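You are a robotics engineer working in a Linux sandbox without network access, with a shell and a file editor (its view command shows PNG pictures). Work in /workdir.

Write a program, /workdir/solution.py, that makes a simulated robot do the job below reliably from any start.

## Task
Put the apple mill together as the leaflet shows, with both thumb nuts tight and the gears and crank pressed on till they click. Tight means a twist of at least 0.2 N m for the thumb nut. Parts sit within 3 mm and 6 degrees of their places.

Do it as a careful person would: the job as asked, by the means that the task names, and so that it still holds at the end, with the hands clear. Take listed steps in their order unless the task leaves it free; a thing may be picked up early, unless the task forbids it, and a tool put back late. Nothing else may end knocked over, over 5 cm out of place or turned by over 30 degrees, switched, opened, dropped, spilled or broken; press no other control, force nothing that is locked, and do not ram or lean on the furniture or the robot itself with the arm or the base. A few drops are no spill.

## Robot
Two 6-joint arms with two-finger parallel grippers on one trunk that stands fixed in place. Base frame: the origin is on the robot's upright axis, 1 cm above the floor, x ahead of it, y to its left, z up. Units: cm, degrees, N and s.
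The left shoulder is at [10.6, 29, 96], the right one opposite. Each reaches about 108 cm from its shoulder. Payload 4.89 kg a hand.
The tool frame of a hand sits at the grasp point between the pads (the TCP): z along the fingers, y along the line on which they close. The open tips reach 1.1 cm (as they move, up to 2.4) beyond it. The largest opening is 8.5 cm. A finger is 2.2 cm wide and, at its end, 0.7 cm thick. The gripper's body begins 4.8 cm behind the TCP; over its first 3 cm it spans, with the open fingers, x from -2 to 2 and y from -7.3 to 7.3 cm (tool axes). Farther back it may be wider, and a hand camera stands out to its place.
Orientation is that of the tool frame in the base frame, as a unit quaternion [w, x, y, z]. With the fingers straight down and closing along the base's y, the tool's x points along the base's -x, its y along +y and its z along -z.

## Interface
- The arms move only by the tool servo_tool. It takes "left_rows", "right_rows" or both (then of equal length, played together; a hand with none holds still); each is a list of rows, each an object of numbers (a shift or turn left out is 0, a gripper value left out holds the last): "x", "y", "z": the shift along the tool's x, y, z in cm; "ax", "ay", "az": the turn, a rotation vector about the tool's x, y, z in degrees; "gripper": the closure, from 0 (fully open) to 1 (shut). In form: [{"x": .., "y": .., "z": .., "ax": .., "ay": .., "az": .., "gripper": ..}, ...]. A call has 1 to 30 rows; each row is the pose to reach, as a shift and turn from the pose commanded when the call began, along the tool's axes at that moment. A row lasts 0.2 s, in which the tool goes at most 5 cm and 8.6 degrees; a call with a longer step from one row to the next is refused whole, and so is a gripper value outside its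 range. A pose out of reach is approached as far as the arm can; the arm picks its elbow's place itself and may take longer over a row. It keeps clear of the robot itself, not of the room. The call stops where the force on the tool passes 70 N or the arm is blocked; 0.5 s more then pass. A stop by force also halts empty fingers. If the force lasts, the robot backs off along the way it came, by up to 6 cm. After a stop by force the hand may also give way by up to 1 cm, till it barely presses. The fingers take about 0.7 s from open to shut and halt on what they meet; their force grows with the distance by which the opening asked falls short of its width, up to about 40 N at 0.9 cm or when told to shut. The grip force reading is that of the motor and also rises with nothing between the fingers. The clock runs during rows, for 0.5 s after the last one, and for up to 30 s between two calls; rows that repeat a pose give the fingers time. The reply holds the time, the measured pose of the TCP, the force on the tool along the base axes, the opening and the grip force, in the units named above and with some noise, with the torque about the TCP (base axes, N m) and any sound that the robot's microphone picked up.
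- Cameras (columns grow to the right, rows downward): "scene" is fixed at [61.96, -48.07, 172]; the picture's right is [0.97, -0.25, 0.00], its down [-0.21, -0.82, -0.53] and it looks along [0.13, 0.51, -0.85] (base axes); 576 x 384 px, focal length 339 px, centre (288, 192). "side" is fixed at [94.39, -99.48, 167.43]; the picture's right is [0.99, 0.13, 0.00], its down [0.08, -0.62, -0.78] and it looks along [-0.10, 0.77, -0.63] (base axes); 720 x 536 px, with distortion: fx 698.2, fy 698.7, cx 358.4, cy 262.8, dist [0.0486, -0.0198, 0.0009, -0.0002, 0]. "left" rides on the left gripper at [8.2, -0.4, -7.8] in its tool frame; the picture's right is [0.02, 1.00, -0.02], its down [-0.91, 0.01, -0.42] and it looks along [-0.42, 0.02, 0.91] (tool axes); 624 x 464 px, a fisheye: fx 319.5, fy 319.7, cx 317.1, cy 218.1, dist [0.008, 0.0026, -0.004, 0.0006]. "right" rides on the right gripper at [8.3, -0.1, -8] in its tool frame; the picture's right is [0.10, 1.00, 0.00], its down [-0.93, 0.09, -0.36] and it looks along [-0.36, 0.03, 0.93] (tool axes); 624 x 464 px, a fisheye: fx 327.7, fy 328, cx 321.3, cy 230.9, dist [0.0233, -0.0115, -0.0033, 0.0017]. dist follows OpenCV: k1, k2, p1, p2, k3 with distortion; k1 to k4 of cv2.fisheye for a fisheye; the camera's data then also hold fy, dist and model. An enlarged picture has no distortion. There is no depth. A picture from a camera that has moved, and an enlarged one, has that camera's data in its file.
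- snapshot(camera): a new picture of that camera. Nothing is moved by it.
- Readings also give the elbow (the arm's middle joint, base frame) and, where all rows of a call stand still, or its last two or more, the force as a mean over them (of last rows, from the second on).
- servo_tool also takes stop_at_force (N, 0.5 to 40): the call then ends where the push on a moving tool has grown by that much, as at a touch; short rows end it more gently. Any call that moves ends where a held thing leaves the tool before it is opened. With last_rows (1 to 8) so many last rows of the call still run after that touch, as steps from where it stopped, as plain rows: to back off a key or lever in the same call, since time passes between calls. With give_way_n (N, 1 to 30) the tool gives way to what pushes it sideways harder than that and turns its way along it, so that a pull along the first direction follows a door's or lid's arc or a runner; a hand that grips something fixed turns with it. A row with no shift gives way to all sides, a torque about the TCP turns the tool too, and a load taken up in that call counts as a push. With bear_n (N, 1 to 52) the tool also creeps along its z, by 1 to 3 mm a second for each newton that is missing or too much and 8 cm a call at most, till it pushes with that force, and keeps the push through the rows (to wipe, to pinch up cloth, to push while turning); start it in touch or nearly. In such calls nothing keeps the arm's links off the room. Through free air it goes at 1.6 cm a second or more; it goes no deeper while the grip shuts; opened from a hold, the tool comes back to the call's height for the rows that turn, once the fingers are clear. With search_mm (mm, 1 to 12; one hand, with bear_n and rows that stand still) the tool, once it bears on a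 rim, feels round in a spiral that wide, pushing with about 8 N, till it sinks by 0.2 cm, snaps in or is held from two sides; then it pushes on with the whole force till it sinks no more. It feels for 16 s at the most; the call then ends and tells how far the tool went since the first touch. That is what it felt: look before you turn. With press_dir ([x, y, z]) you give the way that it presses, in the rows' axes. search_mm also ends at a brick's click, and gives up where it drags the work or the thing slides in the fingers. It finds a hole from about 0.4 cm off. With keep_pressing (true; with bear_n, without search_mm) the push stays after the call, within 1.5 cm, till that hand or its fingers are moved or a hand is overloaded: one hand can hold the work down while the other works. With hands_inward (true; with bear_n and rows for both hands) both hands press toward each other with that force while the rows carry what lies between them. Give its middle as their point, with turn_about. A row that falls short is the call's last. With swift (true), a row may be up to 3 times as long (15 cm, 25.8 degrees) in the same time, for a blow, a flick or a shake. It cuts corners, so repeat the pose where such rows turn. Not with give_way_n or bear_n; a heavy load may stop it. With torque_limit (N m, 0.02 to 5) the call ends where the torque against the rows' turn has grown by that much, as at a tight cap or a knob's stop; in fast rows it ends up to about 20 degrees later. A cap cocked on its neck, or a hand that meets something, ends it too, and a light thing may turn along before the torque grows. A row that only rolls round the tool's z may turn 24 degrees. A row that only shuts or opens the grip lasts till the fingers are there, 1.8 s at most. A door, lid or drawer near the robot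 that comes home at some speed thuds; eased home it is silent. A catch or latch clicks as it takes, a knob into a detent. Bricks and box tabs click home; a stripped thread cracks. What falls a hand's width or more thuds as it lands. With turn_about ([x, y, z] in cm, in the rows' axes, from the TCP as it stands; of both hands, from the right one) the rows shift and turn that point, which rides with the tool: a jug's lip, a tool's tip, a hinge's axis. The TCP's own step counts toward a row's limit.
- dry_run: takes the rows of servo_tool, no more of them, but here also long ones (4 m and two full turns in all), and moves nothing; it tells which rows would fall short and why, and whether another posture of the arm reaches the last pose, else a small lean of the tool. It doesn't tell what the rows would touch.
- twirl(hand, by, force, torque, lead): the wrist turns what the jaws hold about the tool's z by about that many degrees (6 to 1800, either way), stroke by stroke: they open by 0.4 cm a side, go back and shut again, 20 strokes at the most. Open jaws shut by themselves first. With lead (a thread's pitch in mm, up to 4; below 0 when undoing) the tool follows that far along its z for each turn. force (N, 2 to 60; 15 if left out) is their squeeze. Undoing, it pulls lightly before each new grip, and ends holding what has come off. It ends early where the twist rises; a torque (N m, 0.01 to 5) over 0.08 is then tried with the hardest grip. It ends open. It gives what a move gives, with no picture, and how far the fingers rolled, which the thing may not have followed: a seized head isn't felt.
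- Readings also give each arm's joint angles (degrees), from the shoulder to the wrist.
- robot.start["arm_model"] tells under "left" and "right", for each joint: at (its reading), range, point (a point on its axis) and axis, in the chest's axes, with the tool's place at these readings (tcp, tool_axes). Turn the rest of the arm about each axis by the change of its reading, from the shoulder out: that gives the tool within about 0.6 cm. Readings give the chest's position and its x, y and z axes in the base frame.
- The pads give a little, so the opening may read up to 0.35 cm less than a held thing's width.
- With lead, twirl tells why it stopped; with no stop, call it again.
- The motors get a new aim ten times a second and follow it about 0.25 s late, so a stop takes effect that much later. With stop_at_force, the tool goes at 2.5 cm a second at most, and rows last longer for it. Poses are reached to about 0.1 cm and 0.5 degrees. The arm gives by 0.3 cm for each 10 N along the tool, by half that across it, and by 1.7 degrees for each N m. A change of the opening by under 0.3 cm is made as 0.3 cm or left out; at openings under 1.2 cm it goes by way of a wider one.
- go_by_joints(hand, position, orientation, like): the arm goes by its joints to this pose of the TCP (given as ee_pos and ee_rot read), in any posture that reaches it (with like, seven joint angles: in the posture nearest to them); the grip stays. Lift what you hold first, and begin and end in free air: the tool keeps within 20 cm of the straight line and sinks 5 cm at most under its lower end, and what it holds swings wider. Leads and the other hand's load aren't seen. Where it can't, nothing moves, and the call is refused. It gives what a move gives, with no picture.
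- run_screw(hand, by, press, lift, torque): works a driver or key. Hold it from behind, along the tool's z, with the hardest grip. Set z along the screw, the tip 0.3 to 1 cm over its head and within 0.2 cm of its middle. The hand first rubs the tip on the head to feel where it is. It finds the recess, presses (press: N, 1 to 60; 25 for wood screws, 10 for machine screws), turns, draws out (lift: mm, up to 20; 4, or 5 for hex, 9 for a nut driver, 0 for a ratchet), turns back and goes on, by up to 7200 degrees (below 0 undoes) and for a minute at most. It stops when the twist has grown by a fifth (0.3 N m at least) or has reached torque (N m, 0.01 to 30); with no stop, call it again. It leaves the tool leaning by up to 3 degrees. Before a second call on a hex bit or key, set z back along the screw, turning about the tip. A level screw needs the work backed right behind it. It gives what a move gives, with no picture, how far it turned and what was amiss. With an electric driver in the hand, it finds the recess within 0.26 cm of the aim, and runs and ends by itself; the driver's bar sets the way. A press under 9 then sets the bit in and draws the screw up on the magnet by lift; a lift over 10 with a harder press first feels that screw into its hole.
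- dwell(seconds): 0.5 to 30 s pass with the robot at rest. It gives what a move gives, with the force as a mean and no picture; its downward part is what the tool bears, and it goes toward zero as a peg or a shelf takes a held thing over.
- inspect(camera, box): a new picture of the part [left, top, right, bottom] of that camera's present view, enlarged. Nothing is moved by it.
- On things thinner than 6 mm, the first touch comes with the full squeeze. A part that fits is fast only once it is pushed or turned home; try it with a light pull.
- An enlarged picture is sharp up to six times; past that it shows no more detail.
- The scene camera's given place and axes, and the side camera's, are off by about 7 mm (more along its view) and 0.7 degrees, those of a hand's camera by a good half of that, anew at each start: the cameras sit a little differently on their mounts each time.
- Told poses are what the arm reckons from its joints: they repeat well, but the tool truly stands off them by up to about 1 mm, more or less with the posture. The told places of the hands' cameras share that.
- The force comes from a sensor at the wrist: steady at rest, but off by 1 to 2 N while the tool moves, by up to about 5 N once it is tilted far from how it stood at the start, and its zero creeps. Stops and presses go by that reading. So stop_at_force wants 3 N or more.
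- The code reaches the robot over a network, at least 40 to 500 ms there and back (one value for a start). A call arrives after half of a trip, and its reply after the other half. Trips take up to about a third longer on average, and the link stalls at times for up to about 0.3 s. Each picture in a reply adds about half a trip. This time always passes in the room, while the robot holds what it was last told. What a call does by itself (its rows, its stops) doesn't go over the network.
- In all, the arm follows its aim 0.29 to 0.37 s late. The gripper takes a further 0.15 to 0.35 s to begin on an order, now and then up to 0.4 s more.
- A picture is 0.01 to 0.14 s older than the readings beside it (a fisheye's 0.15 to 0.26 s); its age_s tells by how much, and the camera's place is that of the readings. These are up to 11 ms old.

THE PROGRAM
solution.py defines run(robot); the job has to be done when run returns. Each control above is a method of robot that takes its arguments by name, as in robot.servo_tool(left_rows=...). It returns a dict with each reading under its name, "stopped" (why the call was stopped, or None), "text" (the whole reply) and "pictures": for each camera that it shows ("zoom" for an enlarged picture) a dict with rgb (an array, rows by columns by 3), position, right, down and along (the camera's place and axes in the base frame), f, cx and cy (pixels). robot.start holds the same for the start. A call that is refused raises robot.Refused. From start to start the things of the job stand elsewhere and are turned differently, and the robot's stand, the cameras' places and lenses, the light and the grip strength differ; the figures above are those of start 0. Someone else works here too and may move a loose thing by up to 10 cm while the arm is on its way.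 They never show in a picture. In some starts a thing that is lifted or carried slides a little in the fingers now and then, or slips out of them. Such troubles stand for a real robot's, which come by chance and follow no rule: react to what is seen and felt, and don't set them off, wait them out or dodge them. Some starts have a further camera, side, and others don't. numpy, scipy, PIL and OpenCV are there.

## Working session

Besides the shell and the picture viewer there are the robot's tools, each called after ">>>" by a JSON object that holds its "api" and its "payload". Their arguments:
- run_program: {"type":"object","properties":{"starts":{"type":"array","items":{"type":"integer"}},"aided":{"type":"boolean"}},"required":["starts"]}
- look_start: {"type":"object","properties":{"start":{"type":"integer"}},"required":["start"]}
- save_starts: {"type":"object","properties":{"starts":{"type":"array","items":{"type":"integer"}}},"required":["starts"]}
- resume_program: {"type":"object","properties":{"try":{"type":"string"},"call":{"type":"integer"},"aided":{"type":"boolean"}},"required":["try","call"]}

Start 0 reads:
clock: 0.0
left_ee_pos: [59.4, 46.66, 101.96]
left_ee_rot: [0.0, -0.001, 1.0, 0.0]
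left_contact_force: [0.0, 0.0, 0.0]
left_torque: [0.0, 0.0, 0.0]
left_gripper_width: 8.53
left_gripper_force: 0.2
left_joint angles: [-19.5, 6.2, 0.0, 101.7, 108.0, 89.9, -19.4]
left_elbow: [10.6, 42.89, 138.21]
right_ee_pos: [54.8, -11.99, 106.11]
right_ee_rot: [0.0, 0.003, 1.0, 0.001]
right_contact_force: [0.0, 0.0, 0.0]
right_torque: [0.0, 0.0, 0.0]
right_gripper_width: 8.53
right_gripper_force: 0.1
right_joint angles: [18.0, 9.8, 0.0, 91.4, 101.1, 89.9, 18.3]
right_elbow: [12.6, -39.11, 137.9]
chest position: [0.0, 0.01, 95.99]
chest axes: [[1.0, 0.0, 0.0], [0.0, 1.0, 0.0], [0.0, 0.0, 1.0]]
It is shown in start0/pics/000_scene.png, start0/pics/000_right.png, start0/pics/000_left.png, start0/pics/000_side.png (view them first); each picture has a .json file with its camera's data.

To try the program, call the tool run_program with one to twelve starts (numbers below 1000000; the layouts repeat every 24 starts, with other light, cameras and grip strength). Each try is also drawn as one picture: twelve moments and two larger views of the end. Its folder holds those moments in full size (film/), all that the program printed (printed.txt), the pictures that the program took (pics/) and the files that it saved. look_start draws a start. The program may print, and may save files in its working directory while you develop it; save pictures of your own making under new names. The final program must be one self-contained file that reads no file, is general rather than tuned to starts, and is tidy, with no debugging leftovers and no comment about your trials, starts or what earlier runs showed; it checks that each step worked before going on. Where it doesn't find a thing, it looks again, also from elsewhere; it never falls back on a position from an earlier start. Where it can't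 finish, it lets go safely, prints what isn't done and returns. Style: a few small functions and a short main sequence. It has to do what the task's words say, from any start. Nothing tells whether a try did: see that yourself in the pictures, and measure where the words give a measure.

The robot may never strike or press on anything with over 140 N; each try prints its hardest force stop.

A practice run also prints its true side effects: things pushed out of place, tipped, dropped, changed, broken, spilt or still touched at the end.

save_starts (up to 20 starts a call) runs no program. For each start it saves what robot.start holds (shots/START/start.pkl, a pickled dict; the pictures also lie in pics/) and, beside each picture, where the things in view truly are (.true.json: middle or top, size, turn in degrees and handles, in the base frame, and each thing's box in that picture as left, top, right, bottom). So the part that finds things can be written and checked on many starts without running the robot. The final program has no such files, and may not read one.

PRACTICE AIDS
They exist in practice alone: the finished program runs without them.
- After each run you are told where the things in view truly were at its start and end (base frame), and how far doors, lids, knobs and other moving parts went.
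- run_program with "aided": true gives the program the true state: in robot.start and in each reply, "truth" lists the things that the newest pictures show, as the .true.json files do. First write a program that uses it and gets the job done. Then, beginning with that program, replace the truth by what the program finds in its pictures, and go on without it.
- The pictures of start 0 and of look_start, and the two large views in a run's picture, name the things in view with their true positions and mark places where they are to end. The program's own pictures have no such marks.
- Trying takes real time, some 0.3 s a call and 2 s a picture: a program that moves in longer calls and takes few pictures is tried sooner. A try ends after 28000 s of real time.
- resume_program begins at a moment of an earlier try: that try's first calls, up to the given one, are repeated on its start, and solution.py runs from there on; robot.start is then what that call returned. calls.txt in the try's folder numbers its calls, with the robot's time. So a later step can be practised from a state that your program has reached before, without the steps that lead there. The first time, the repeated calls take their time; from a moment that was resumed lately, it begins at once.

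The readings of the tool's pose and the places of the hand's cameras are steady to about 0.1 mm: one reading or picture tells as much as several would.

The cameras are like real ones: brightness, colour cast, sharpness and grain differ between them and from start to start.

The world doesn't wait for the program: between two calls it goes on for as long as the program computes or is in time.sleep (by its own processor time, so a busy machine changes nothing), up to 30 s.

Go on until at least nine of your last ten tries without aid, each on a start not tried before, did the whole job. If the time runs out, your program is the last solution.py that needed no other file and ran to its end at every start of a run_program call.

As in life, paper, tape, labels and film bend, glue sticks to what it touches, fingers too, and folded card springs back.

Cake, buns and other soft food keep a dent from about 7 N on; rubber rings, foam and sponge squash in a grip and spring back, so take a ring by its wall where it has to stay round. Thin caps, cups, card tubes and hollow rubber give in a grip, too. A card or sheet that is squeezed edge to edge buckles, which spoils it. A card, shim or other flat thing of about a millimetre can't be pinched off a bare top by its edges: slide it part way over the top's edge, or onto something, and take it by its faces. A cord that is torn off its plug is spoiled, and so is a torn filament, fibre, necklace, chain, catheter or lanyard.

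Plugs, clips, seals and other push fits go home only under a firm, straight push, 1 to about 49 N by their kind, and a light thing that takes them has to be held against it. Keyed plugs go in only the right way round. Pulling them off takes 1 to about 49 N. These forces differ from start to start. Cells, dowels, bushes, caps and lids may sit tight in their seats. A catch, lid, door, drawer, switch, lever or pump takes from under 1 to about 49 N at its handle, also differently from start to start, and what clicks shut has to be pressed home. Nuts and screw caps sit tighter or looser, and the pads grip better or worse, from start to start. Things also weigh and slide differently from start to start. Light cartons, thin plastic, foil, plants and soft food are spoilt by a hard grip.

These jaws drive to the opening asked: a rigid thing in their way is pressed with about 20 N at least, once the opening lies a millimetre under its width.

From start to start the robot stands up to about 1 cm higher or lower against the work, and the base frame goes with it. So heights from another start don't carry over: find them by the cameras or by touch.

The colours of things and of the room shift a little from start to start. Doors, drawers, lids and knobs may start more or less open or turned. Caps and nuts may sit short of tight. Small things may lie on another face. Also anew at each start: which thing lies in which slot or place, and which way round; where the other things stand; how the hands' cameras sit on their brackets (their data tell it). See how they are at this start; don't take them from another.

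```bash
cd /workdir; ls -laR . | head -50; cat start0/pics/*.json; nproc; free -g; python3 -c "import cv2, scipy, numpy; print(cv2.__version__, scipy.__version__, numpy.__version__)"; pip list 2>/dev/null
```

```text
.:
total 16
drwxr-xr-x  4 agent agent 4096 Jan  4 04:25 .
drwxr-xr-x 22 root  root  4096 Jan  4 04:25 ..
drwxr-xr-x  2 agent agent 4096 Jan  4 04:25 pics
drwxr-xr-x  3 agent agent 4096 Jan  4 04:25 start0

./pics:
total 8
drwxr-xr-x 2 agent agent 4096 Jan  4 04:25 .
drwxr-xr-x 4 agent agent 4096 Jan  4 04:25 ..

./start0:
total 12
drwxr-xr-x 3 agent agent 4096 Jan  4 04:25 .
drwxr-xr-x 4 agent agent 4096 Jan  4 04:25 ..
drwxr-xr-x 2 agent agent 4096 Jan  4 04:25 pics

./start0/pics:
total 1732
drwxr-xr-x 2 agent agent   4096 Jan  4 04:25 .
drwxr-xr-x 3 agent agent   4096 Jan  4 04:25 ..
-rw-r--r-- 1 agent agent    268 Jan  1  1970 000_left.json
-rw-r--r-- 1 agent agent 459796 Jan  1  1970 000_left.png
-rw-r--r-- 1 agent agent    275 Jan  1  1970 000_right.json
-rw-r--r-- 1 agent agent 372018 Jan  1  1970 000_right.png
-rw-r--r-- 1 agent agent    193 Jan  1  1970 000_scene.json
-rw-r--r-- 1 agent agent 379642 Jan  1  1970 000_scene.png
-rw-r--r-- 1 agent agent    275 Jan  1  1970 000_side.json
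-rw-r--r-- 1 agent agent 532180 Jan  1  1970 000_side.png
{"position": [51.3, 46.25, 109.73], "right": [-0.0202, 0.9997, 0.0172], "down": [0.908, 0.0112, 0.4189], "along": [0.4185, 0.0242, -0.9079], "f": 319.5, "cx": 317.1, "cy": 218.1, "fy": 319.7, "dist": [0.008, 0.0026, -0.004, 0.0006], "model": "fisheye", "age_s": 0.178}{"position": [46.44, -12.02, 114.12], "right": [-0.0917, 0.9958, -0.0017], "down": [0.9294, 0.0862, 0.3589], "along": [0.3575, 0.0313, -0.9334], "f": 327.7, "cx": 321.3, "cy": 230.9, "fy": 328.0, "dist": [0.0233, -0.0115, -0.0033, 0.0017], "model": "fisheye", "age_s": 0.212}{"position": [61.96, -48.07, 172.0], "right": [0.9692, -0.2461, 0.0], "down": [-0.2089, -0.8229, -0.5283], "along": [0.13, 0.5121, -0.849], "f": 338.7, "cx": 288.0, "cy": 192.0, "age_s": 0.048}{"position": [94.39, -99.48, 167.43], "right": [0.9915, 0.1303, 0.0], "down": [0.0817, -0.6213, -0.7793], "along": [-0.1016, 0.7727, -0.6266], "f": 698.2, "cx": 358.4, "cy": 262.8, "fy": 698.7, "dist": [0.0486, -0.0198, 0.0009, -0.0002, 0], "model": "radial", "age_s": 0.032}2
               total        used        free      shared  buff/cache   available
Mem:               3           0           3           0           0           3
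Swap:              0           0           0
4.12.0 1.16.1 2.3.5
```

View /workdir/start0/pics/000_scene.png

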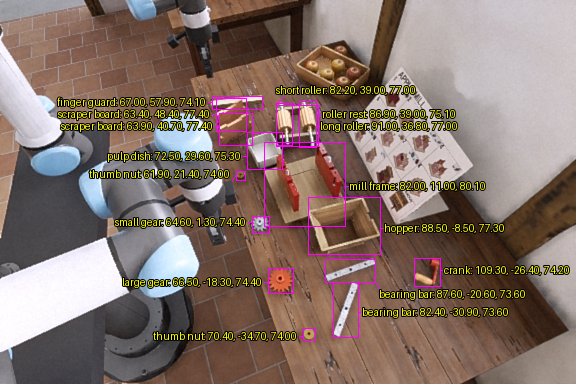

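View /workdir/start0/pics/000_right.png

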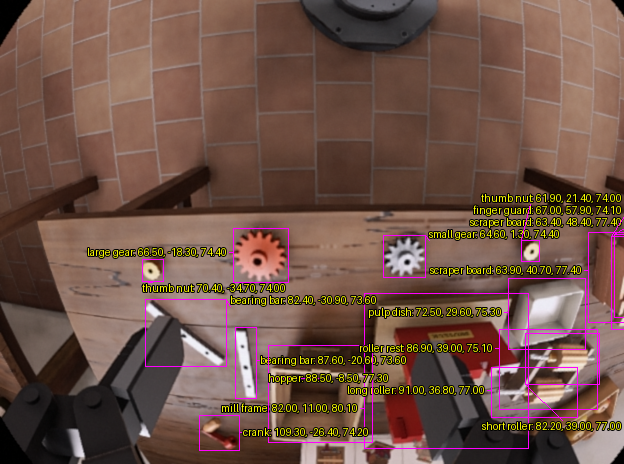

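View /workdir/start0/pics/000_left.png

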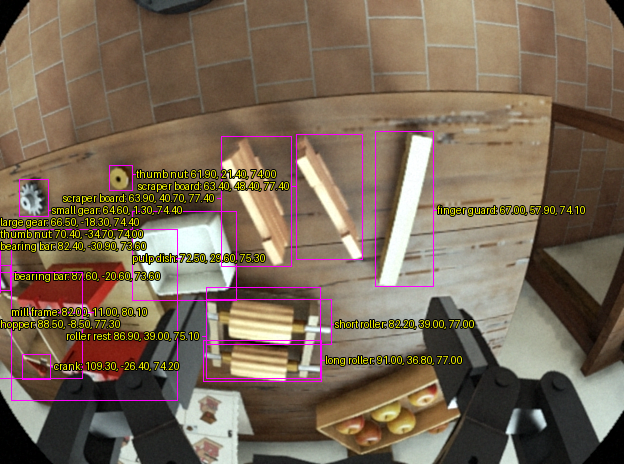

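View /workdir/start0/pics/000_side.png

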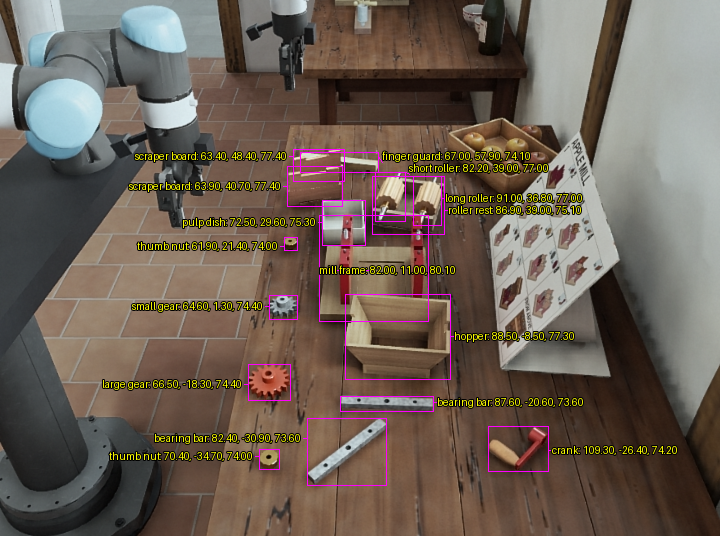

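>>> {"api": "save_starts", "payload": {"starts": [0,1,2,3,4,5,6,7,8,9,10,11]}}

```text
shots/0: start.pkl, pics/000_scene.true.json, pics/000_right.true.json, pics/000_left.true.json, pics/000_side.true.json
shots/1: start.pkl, pics/000_scene.true.json, pics/000_right.true.json, pics/000_left.true.json, pics/000_side.true.json
shots/2: start.pkl, pics/000_scene.true.json, pics/000_right.true.json, pics/000_left.true.json, pics/000_side.true.json
shots/3: start.pkl, pics/000_scene.true.json, pics/000_right.true.json, pics/000_left.true.json, pics/000_side.true.json
shots/4: start.pkl, pics/000_scene.true.json, pics/000_right.true.json, pics/000_left.true.json, pics/000_side.true.json
shots/5: start.pkl, pics/000_scene.true.json, pics/000_right.true.json, pics/000_left.true.json, pics/000_side.true.json
shots/6: start.pkl, pics/000_scene.true.json, pics/000_right.true.json, pics/000_left.true.json, pics/000_side.true.json
shots/7: start.pkl, pics/000_scene.true.json, pics/000_right.true.json, pics/000_left.true.json, pics/000_side.true.json
shots/8: start.pkl, pics/000_scene.true.json, pics/000_right.true.json, pics/000_left.true.json, pics/000_side.true.json
shots/9: start.pkl, pics/000_scene.true.json, pics/000_right.true.json, pics/000_left.true.json, pics/000_side.true.json
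shots/10: start.pkl, pics/000_scene.true.json, pics/000_right.true.json, pics/000_left.true.json, pics/000_side.true.json
shots/11: start.pkl, pics/000_scene.true.json, pics/000_right.true.json, pics/000_left.true.json, pics/000_side.true.json
```

```bash
cd /workdir; ls -R shots | head -40; cat shots/0/pics/000_side.true.json; python3 -c "
import pickle
d=pickle.load(open('shots/0/start.pkl','rb'))
for k,v in d.items():
    if k!='pictures': print(k, v)
"
```

```text
shots:
0
1
10
11
2
3
4
5
6
7
8
9

shots/0:
pics
start.pkl

shots/0/pics:
000_left.json
000_left.png
000_left.true.json
000_right.json
000_right.png
000_right.true.json
000_scene.json
000_scene.png
000_scene.true.json
000_side.json
000_side.png
000_side.true.json

shots/1:
pics
start.pkl

shots/1/pics:
000_left.json
000_left.png
000_left.true.json
{"time_s": 0.0, "things": [{"name": "mill frame", "centre": [82.0, 11.0, 80.1], "size": [22.0, 21.5, 14.3], "yaw": -84.0, "tilt": 0, "foot_top_z": [73.0, 87.3], "box": [319, 215, 428, 321]}, {"name": "pulp dish", "centre": [72.5, 29.6, 75.3], "size": [11.5, 9.5, 4.5], "yaw": 100.0, "tilt": 0, "foot_top_z": [73.0, 77.5], "box": [322, 200, 365, 245]}, {"name": "long roller", "centre": [91.0, 36.8, 77.0], "size": [5.3, 5.3, 22.8], "yaw": -7.0, "tilt": 90, "foot_top_z": [73.9, 80.1], "box": [413, 176, 441, 225]}, {"name": "short roller", "centre": [82.2, 39.0, 77.0], "size": [5.3, 5.3, 20.5], "yaw": -7.0, "tilt": 90, "foot_top_z": [73.9, 80.1], "box": [375, 172, 405, 221]}, {"name": "scraper board", "centre": [63.9, 40.7, 77.4], "size": [1.8, 13.2, 8.7], "yaw": -68.0, "tilt": 0, "foot_top_z": [73.0, 81.7], "box": [287, 166, 342, 206]}, {"name": "bearing bar", "centre": [87.6, -20.6, 73.6], "size": [15.6, 1.7, 1.2], "yaw": 5.0, "tilt": 0, "foot_top_z": [73.0, 74.2], "box":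 [340, 396, 433, 411]}, {"name": "scraper board", "centre": [63.4, 48.4, 77.4], "size": [1.8, 13.2, 8.7], "yaw": -61.0, "tilt": 0, "foot_top_z": [73.0, 81.7], "box": [293, 149, 344, 181]}, {"name": "bearing bar", "centre": [82.4, -30.9, 73.6], "size": [15.6, 1.7, 1.2], "yaw": -130.0, "tilt": 0, "foot_top_z": [73.0, 74.2], "box": [307, 418, 386, 485]}, {"name": "hopper", "centre": [88.5, -8.5, 77.3], "size": [18.0, 13.6, 8.5], "yaw": -179.0, "tilt": 0, "foot_top_z": [73.0, 81.5], "box": [345, 294, 450, 379]}, {"name": "finger guard", "centre": [67.0, 57.9, 74.1], "size": [20.4, 2.4, 2.2], "yaw": 174.0, "tilt": 0, "foot_top_z": [73.0, 75.2], "box": [300, 152, 378, 172]}, {"name": "large gear", "centre": [66.5, -18.3, 74.4], "size": [7.3, 7.3, 2.8], "yaw": 68.0, "tilt": 0, "foot_top_z": [73.0, 75.8], "box": [248, 364, 290, 400]}, {"name": "small gear", "centre": [64.6, 1.3, 74.4], "size": [5.7, 5.7, 2.8], "yaw": 30.0, "tilt": 0, "foot_top_z": [73.0, 75.8], "box": [269, 295, 297, 319]}, {"name": "crank", "centre": [109.3, -26.4, 74.2], "size": [2.6, 8.6, 5.7], "yaw": -127.0, "tilt": 90, "foot_top_z": [72.8, 75.7], "box": [488, 426, 548, 471]}, {"name": "thumb nut", "centre": [61.9, 21.4, 74.0], "size": [2.9, 2.9, 2.0], "yaw": -86.0, "tilt": 0, "foot_top_z": [73.0, 75.0], "box": [284, 237, 297, 250]}, {"name": "thumb nut", "centre": [70.4, -34.7, 74.0], "size": [2.9, 2.9, 2.0], "yaw": 68.0, "tilt": 0, "foot_top_z": [73.0, 75.0], "box": [259, 449, 279, 469]}, {"name": "roller rest", "centre": [86.9, 39.0, 75.1], "size": [14.0, 16.0, 4.2], "yaw": -7.0, "tilt": 0, "foot_top_z": [73.0, 77.2], "box": [372, 176, 444, 234]}]}stopped None
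text clock: 0.0
left_ee_pos: [59.4, 46.66, 101.96]
left_ee_rot: [0.0, -0.001, 1.0, 0.0]
left_contact_force: [0.0, 0.0, 0.0]
left_torque: [0.0, 0.0, 0.0]
left_gripper_width: 8.53
left_gripper_force: 0.2
left_joint angles: [-19.5, 6.2, 0.0, 101.7, 108.0, 89.9, -19.4]
left_elbow: [10.6, 42.89, 138.21]
right_ee_pos: [54.8, -11.99, 106.11]
right_ee_rot: [0.0, 0.003, 1.0, 0.001]
right_contact_force: [0.0, 0.0, 0.0]
right_torque: [0.0, 0.0, 0.0]
right_gripper_width: 8.53
right_gripper_force: 0.1
right_joint angles: [18.0, 9.8, 0.0, 91.4, 101.1, 89.9, 18.3]
right_elbow: [12.6, -39.11, 137.9]
chest position: [0.0, 0.01, 95.99]
chest axes: [[1.0, 0.0, 0.0], [0.0, 1.0, 0.0], [0.0, 0.0, 1.0]]
clock 0.0
left_ee_pos [59.4, 46.66, 101.96]
left_ee_rot [0.0, -0.001, 1.0, 0.0]
left_contact_force [0.0, 0.0, 0.0]
left_torque [0.0, 0.0, 0.0]
left_gripper_width 8.53
left_gripper_force 0.2
left_joint angles [-19.5, 6.2, 0.0, 101.7, 108.0, 89.9, -19.4]
left_elbow [10.6, 42.89, 138.21]
right_ee_pos [54.8, -11.99, 106.11]
right_ee_rot [0.0, 0.003, 1.0, 0.001]
right_contact_force [0.0, 0.0, 0.0]
right_torque [0.0, 0.0, 0.0]
right_gripper_width 8.53
right_gripper_force 0.1
right_joint angles [18.0, 9.8, 0.0, 91.4, 101.1, 89.9, 18.3]
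right_elbow [12.6, -39.11, 137.9]
chest position [0.0, 0.01, 95.99]
chest axes [[1.0, 0.0, 0.0], [0.0, 1.0, 0.0], [0.0, 0.0, 1.0]]
arm_model {'left': {'at': [-19.49, 6.24, 0.0, 101.74, 107.99, 89.95, -19.38], 'range': [[-170.0, 170.0], [-95.0, 112.0], [0.0, 0.0], [2.0, 164.0], [-66.0, 273.0], [-170.0, 170.0], [-175.0, 175.0]], 'point': [[6.0, 42.0, 0.0], [10.6, 28.99, 0.0], [10.6, 28.99, 0.0], [10.59, 42.88, 42.25], [45.74, 55.32, 30.15], [49.97, 43.35, 30.15], [59.41, 46.67, 20.15]], 'axis': [[0.0, 0.0, -1.0], [-0.3336, 0.9427, 0.0], [0.0, 0.0, 0.0], [-0.3336, 0.9427, 0.0], [0.3336, -0.9427, 0.0], [0.9427, 0.3336, 0.0003], [-0.0006, 0.0008, 1.0]], 'slides': [False, False, False, False, False, False, False], 'tcp': [59.41, 46.66, 5.95], 'tool_axes': [[-1.0, -0.0019, -0.0006], [-0.0019, 1.0, -0.0008], [0.0006, -0.0008, -1.0]]}, 'right': {'at': [18.0, 9.75, 0.0, 91.35, 101.13, 89.9, 18.29], 'range': [[-170.0, 170.0], [-95.0, 112.0], [0.0, 0.0], [2.0, 164.0], [-66.0, 273.0], [-170.0, 170.0], [-175.0, 175.0]], 'point': [[6.0, -42.0, 0.0], [1.74, -28.88, 0.0], [1.74, -28.88, 0.0], [12.63, -39.11, 41.89], [49.21, -27.22, 34.33], [45.29, -15.14, 34.33], [54.8, -12.04, 24.34]], 'axis': [[0.0, 0.0, 1.0], [-0.309, 0.9511, 0.0], [0.0, 0.0, 0.0], [-0.309, 0.9511, 0.0], [0.309, -0.9511, 0.0], [-0.9511, -0.309, -0.0004], [-0.0001, 0.0019, -1.0]], 'slides': [False, False, False, False, False, False, False], 'tcp': [54.8, -12.01, 10.13], 'tool_axes': [[-1.0, 0.0051, 0.0002], [0.0051, 1.0, 0.0019], [-0.0001, 0.0019, -1.0]]}}
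```

```bash
cd /workdir; cat > solution.py <<'E'
from PIL import Image
def run(robot):
    for i,(c,b) in enumerate([("scene",[345,60,480,230]),("side",[480,120,630,390]),("scene",[360,80,440,150]),("scene",[370,140,460,210]),("side",[300,190,460,390]),("side",[270,130,460,260]),("side",[240,280,460,490]),("side",[470,410,570,490])]):
        r=robot.inspect(camera=c,box=b)
        print(r['text']); 
        for k,p in r['pictures'].items():
            print(k,p['rgb'].shape,{a:b for a,b in p.items() if a!='rgb'})
E
python3 - <<'E'
from PIL import Image
import os
W=Image.new('RGB',(576*3,384*4))
for s in range(12):
    W.paste(Image.open(f'shots/{s}/pics/000_scene.png'),(576*(s%3),384*(s//3)))
    print(s,os.listdir(f'shots/{s}/pics').__len__())
W.save('/tmp/m.png')
E
```

```text
0 12
1 12
2 12
3 12
4 12
5 12
6 12
7 12
8 12
9 12
10 12
11 12
```

>>> {"api": "run_program", "payload": {"starts": [0], "aided": true}}

```text
start 0: the program ran to its end; ended at 4 s after 8 calls; force stops 0; side effects: none; picture: runs/002_start0/film.png
truly, at the start (base frame, cm): mill frame middle [82.0, 11.0, 80.1], turned -84.0 degrees; pulp dish middle [72.5, 29.6, 75.3], turned 100.0 degrees; long roller middle [91.0, 36.8, 77.0], turned -7.0 degrees; short roller middle [82.2, 39.0, 77.0], turned -7.0 degrees; scraper board middle [63.9, 40.7, 77.4], turned -68.0 degrees; bearing bar middle [87.6, -20.6, 73.6], turned 5.0 degrees; scraper board middle [63.4, 48.4, 77.4], turned -61.0 degrees; bearing bar middle [82.4, -30.9, 73.6], turned -130.0 degrees; hopper middle [88.5, -8.5, 77.3], turned -179.0 degrees; finger guard middle [67.0, 57.9, 74.1], turned 174.0 degrees; large gear middle [66.5, -18.3, 74.4], turned 68.0 degrees; small gear middle [64.6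, 1.3, 74.4], turned 30.0 degrees; crank middle [109.3, -26.4, 74.2], turned -127.0 degrees; thumb nut middle [61.9, 21.4, 74.0], turned -86.0 degrees; thumb nut middle [70.4, -34.7, 74.0], turned 68.0 degrees; roller rest middle [86.9, 39.0, 75.1], turned -7.0 degrees
truly, at the end (base frame, cm): mill frame middle [82.0, 11.0, 80.1], turned -84.0 degrees; pulp dish middle [72.5, 29.6, 75.3], turned 100.0 degrees; long roller middle [91.0, 36.8, 77.0], turned -7.0 degrees; short roller middle [82.2, 39.0, 77.0], turned -7.0 degrees; scraper board middle [63.9, 40.7, 77.4], turned -68.0 degrees; bearing bar middle [87.6, -20.6, 73.6], turned 5.0 degrees; scraper board middle [63.4, 48.4, 77.4], turned -61.0 degrees; bearing bar middle [82.4, -30.9, 73.6], turned -130.0 degrees; hopper middle [88.5, -8.5, 77.3], turned -179.0 degrees; finger guard middle [67.0, 57.9, 74.1], turned 174.0 degrees; large gear middle [66.5, -18.3, 74.4], turned 68.0 degrees; small gear middle [64.6, 1.3, 74.4], turned 30.0 degrees; crank middle [109.3, -26.4, 74.2], turned -127.0 degrees; thumb nut middle [61.9, 21.4, 74.0], turned -86.0 degrees; thumb nut middle [70.4, -34.7, 74.0], turned 68.0 degrees; roller rest middle [86.9, 39.0, 75.1], turned -7.0 degrees
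2.26 times; it has an f, cx and cy of its own
zoom (384, 576, 3) {'position': array([ 61.96, -48.07, 172.  ]), 'right': array([ 0.9692, -0.2461,  0.    ]), 'down': array([-0.2089, -0.8229, -0.5283]), 'along': array([ 0.13  ,  0.5121, -0.849 ]), 'f': 765.1, 'cx': 6.8, 'cy': 298.2, 'age_s': 0.024}
2.01 times; it has an f, cx and cy of its own
zoom (540, 720, 3) {'position': array([ 94.39, -99.48, 167.43]), 'right': array([0.9915, 0.1303, 0.    ]), 'down': array([ 0.0817, -0.6213, -0.7793]), 'along': array([-0.1016,  0.7727, -0.6266]), 'f': 1401.7, 'cx': -11.2, 'cy': 285.7, 'age_s': 0.049}
5.49 times; it has an f, cx and cy of its own
zoom (384, 576, 3) {'position': array([ 61.96, -48.07, 172.  ]), 'right': array([ 0.9692, -0.2461,  0.    ]), 'down': array([-0.2089, -0.8229, -0.5283]), 'along': array([ 0.13  ,  0.5121, -0.849 ]), 'f': 1858.1, 'cx': -326.4, 'cy': 614.4, 'age_s': 0.039}
5.49 times; it has an f, cx and cy of its own
zoom (384, 576, 3) {'position': array([ 61.96, -48.07, 172.  ]), 'right': array([ 0.9692, -0.2461,  0.    ]), 'down': array([-0.2089, -0.8229, -0.5283]), 'along': array([ 0.13  ,  0.5121, -0.849 ]), 'f': 1858.1, 'cx': -408.7, 'cy': 285.3, 'age_s': 0.024}
2.71 times; it has an f, cx and cy of its own
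zoom (540, 720, 3) {'position': array([ 94.39, -99.48, 167.43]), 'right': array([0.9915, 0.1303, 0.    ]), 'down': array([ 0.0817, -0.6213, -0.7793]), 'along': array([-0.1016,  0.7727, -0.6266]), 'f': 1889.3, 'cx': 301.5, 'cy': 196.8, 'age_s': 0.025}
3.79 times; it has an f, cx and cy of its own
zoom (540, 720, 3) {'position': array([ 94.39, -99.48, 167.43]), 'right': array([0.9915, 0.1303, 0.    ]), 'down': array([ 0.0817, -0.6213, -0.7793]), 'along': array([-0.1016,  0.7727, -0.6266]), 'f': 2647.4, 'cx': 334.9, 'cy': 526.5, 'age_s': 0.043}
2.59 times; it has an f, cx and cy of its own
zoom (540, 720, 3) {'position': array([ 94.39, -99.48, 167.43]), 'right': array([0.9915, 0.1303, 0.    ]), 'down': array([ 0.0817, -0.6213, -0.7793]), 'along': array([-0.1016,  0.7727, -0.6266]), 'f': 1807.6, 'cx': 381.4, 'cy': -44.5, 'age_s': 0.027}
6.80 times; it has an f, cx and cy of its own
zoom (540, 720, 3) {'position': array([ 94.39, -99.48, 167.43]), 'right': array([0.9915, 0.1303, 0.    ]), 'down': array([ 0.0817, -0.6213, -0.7793]), 'along': array([-0.1016,  0.7727, -0.6266]), 'f': 4747.4, 'cx': -732.0, 'cy': -993.3, 'age_s': 0.045}
```

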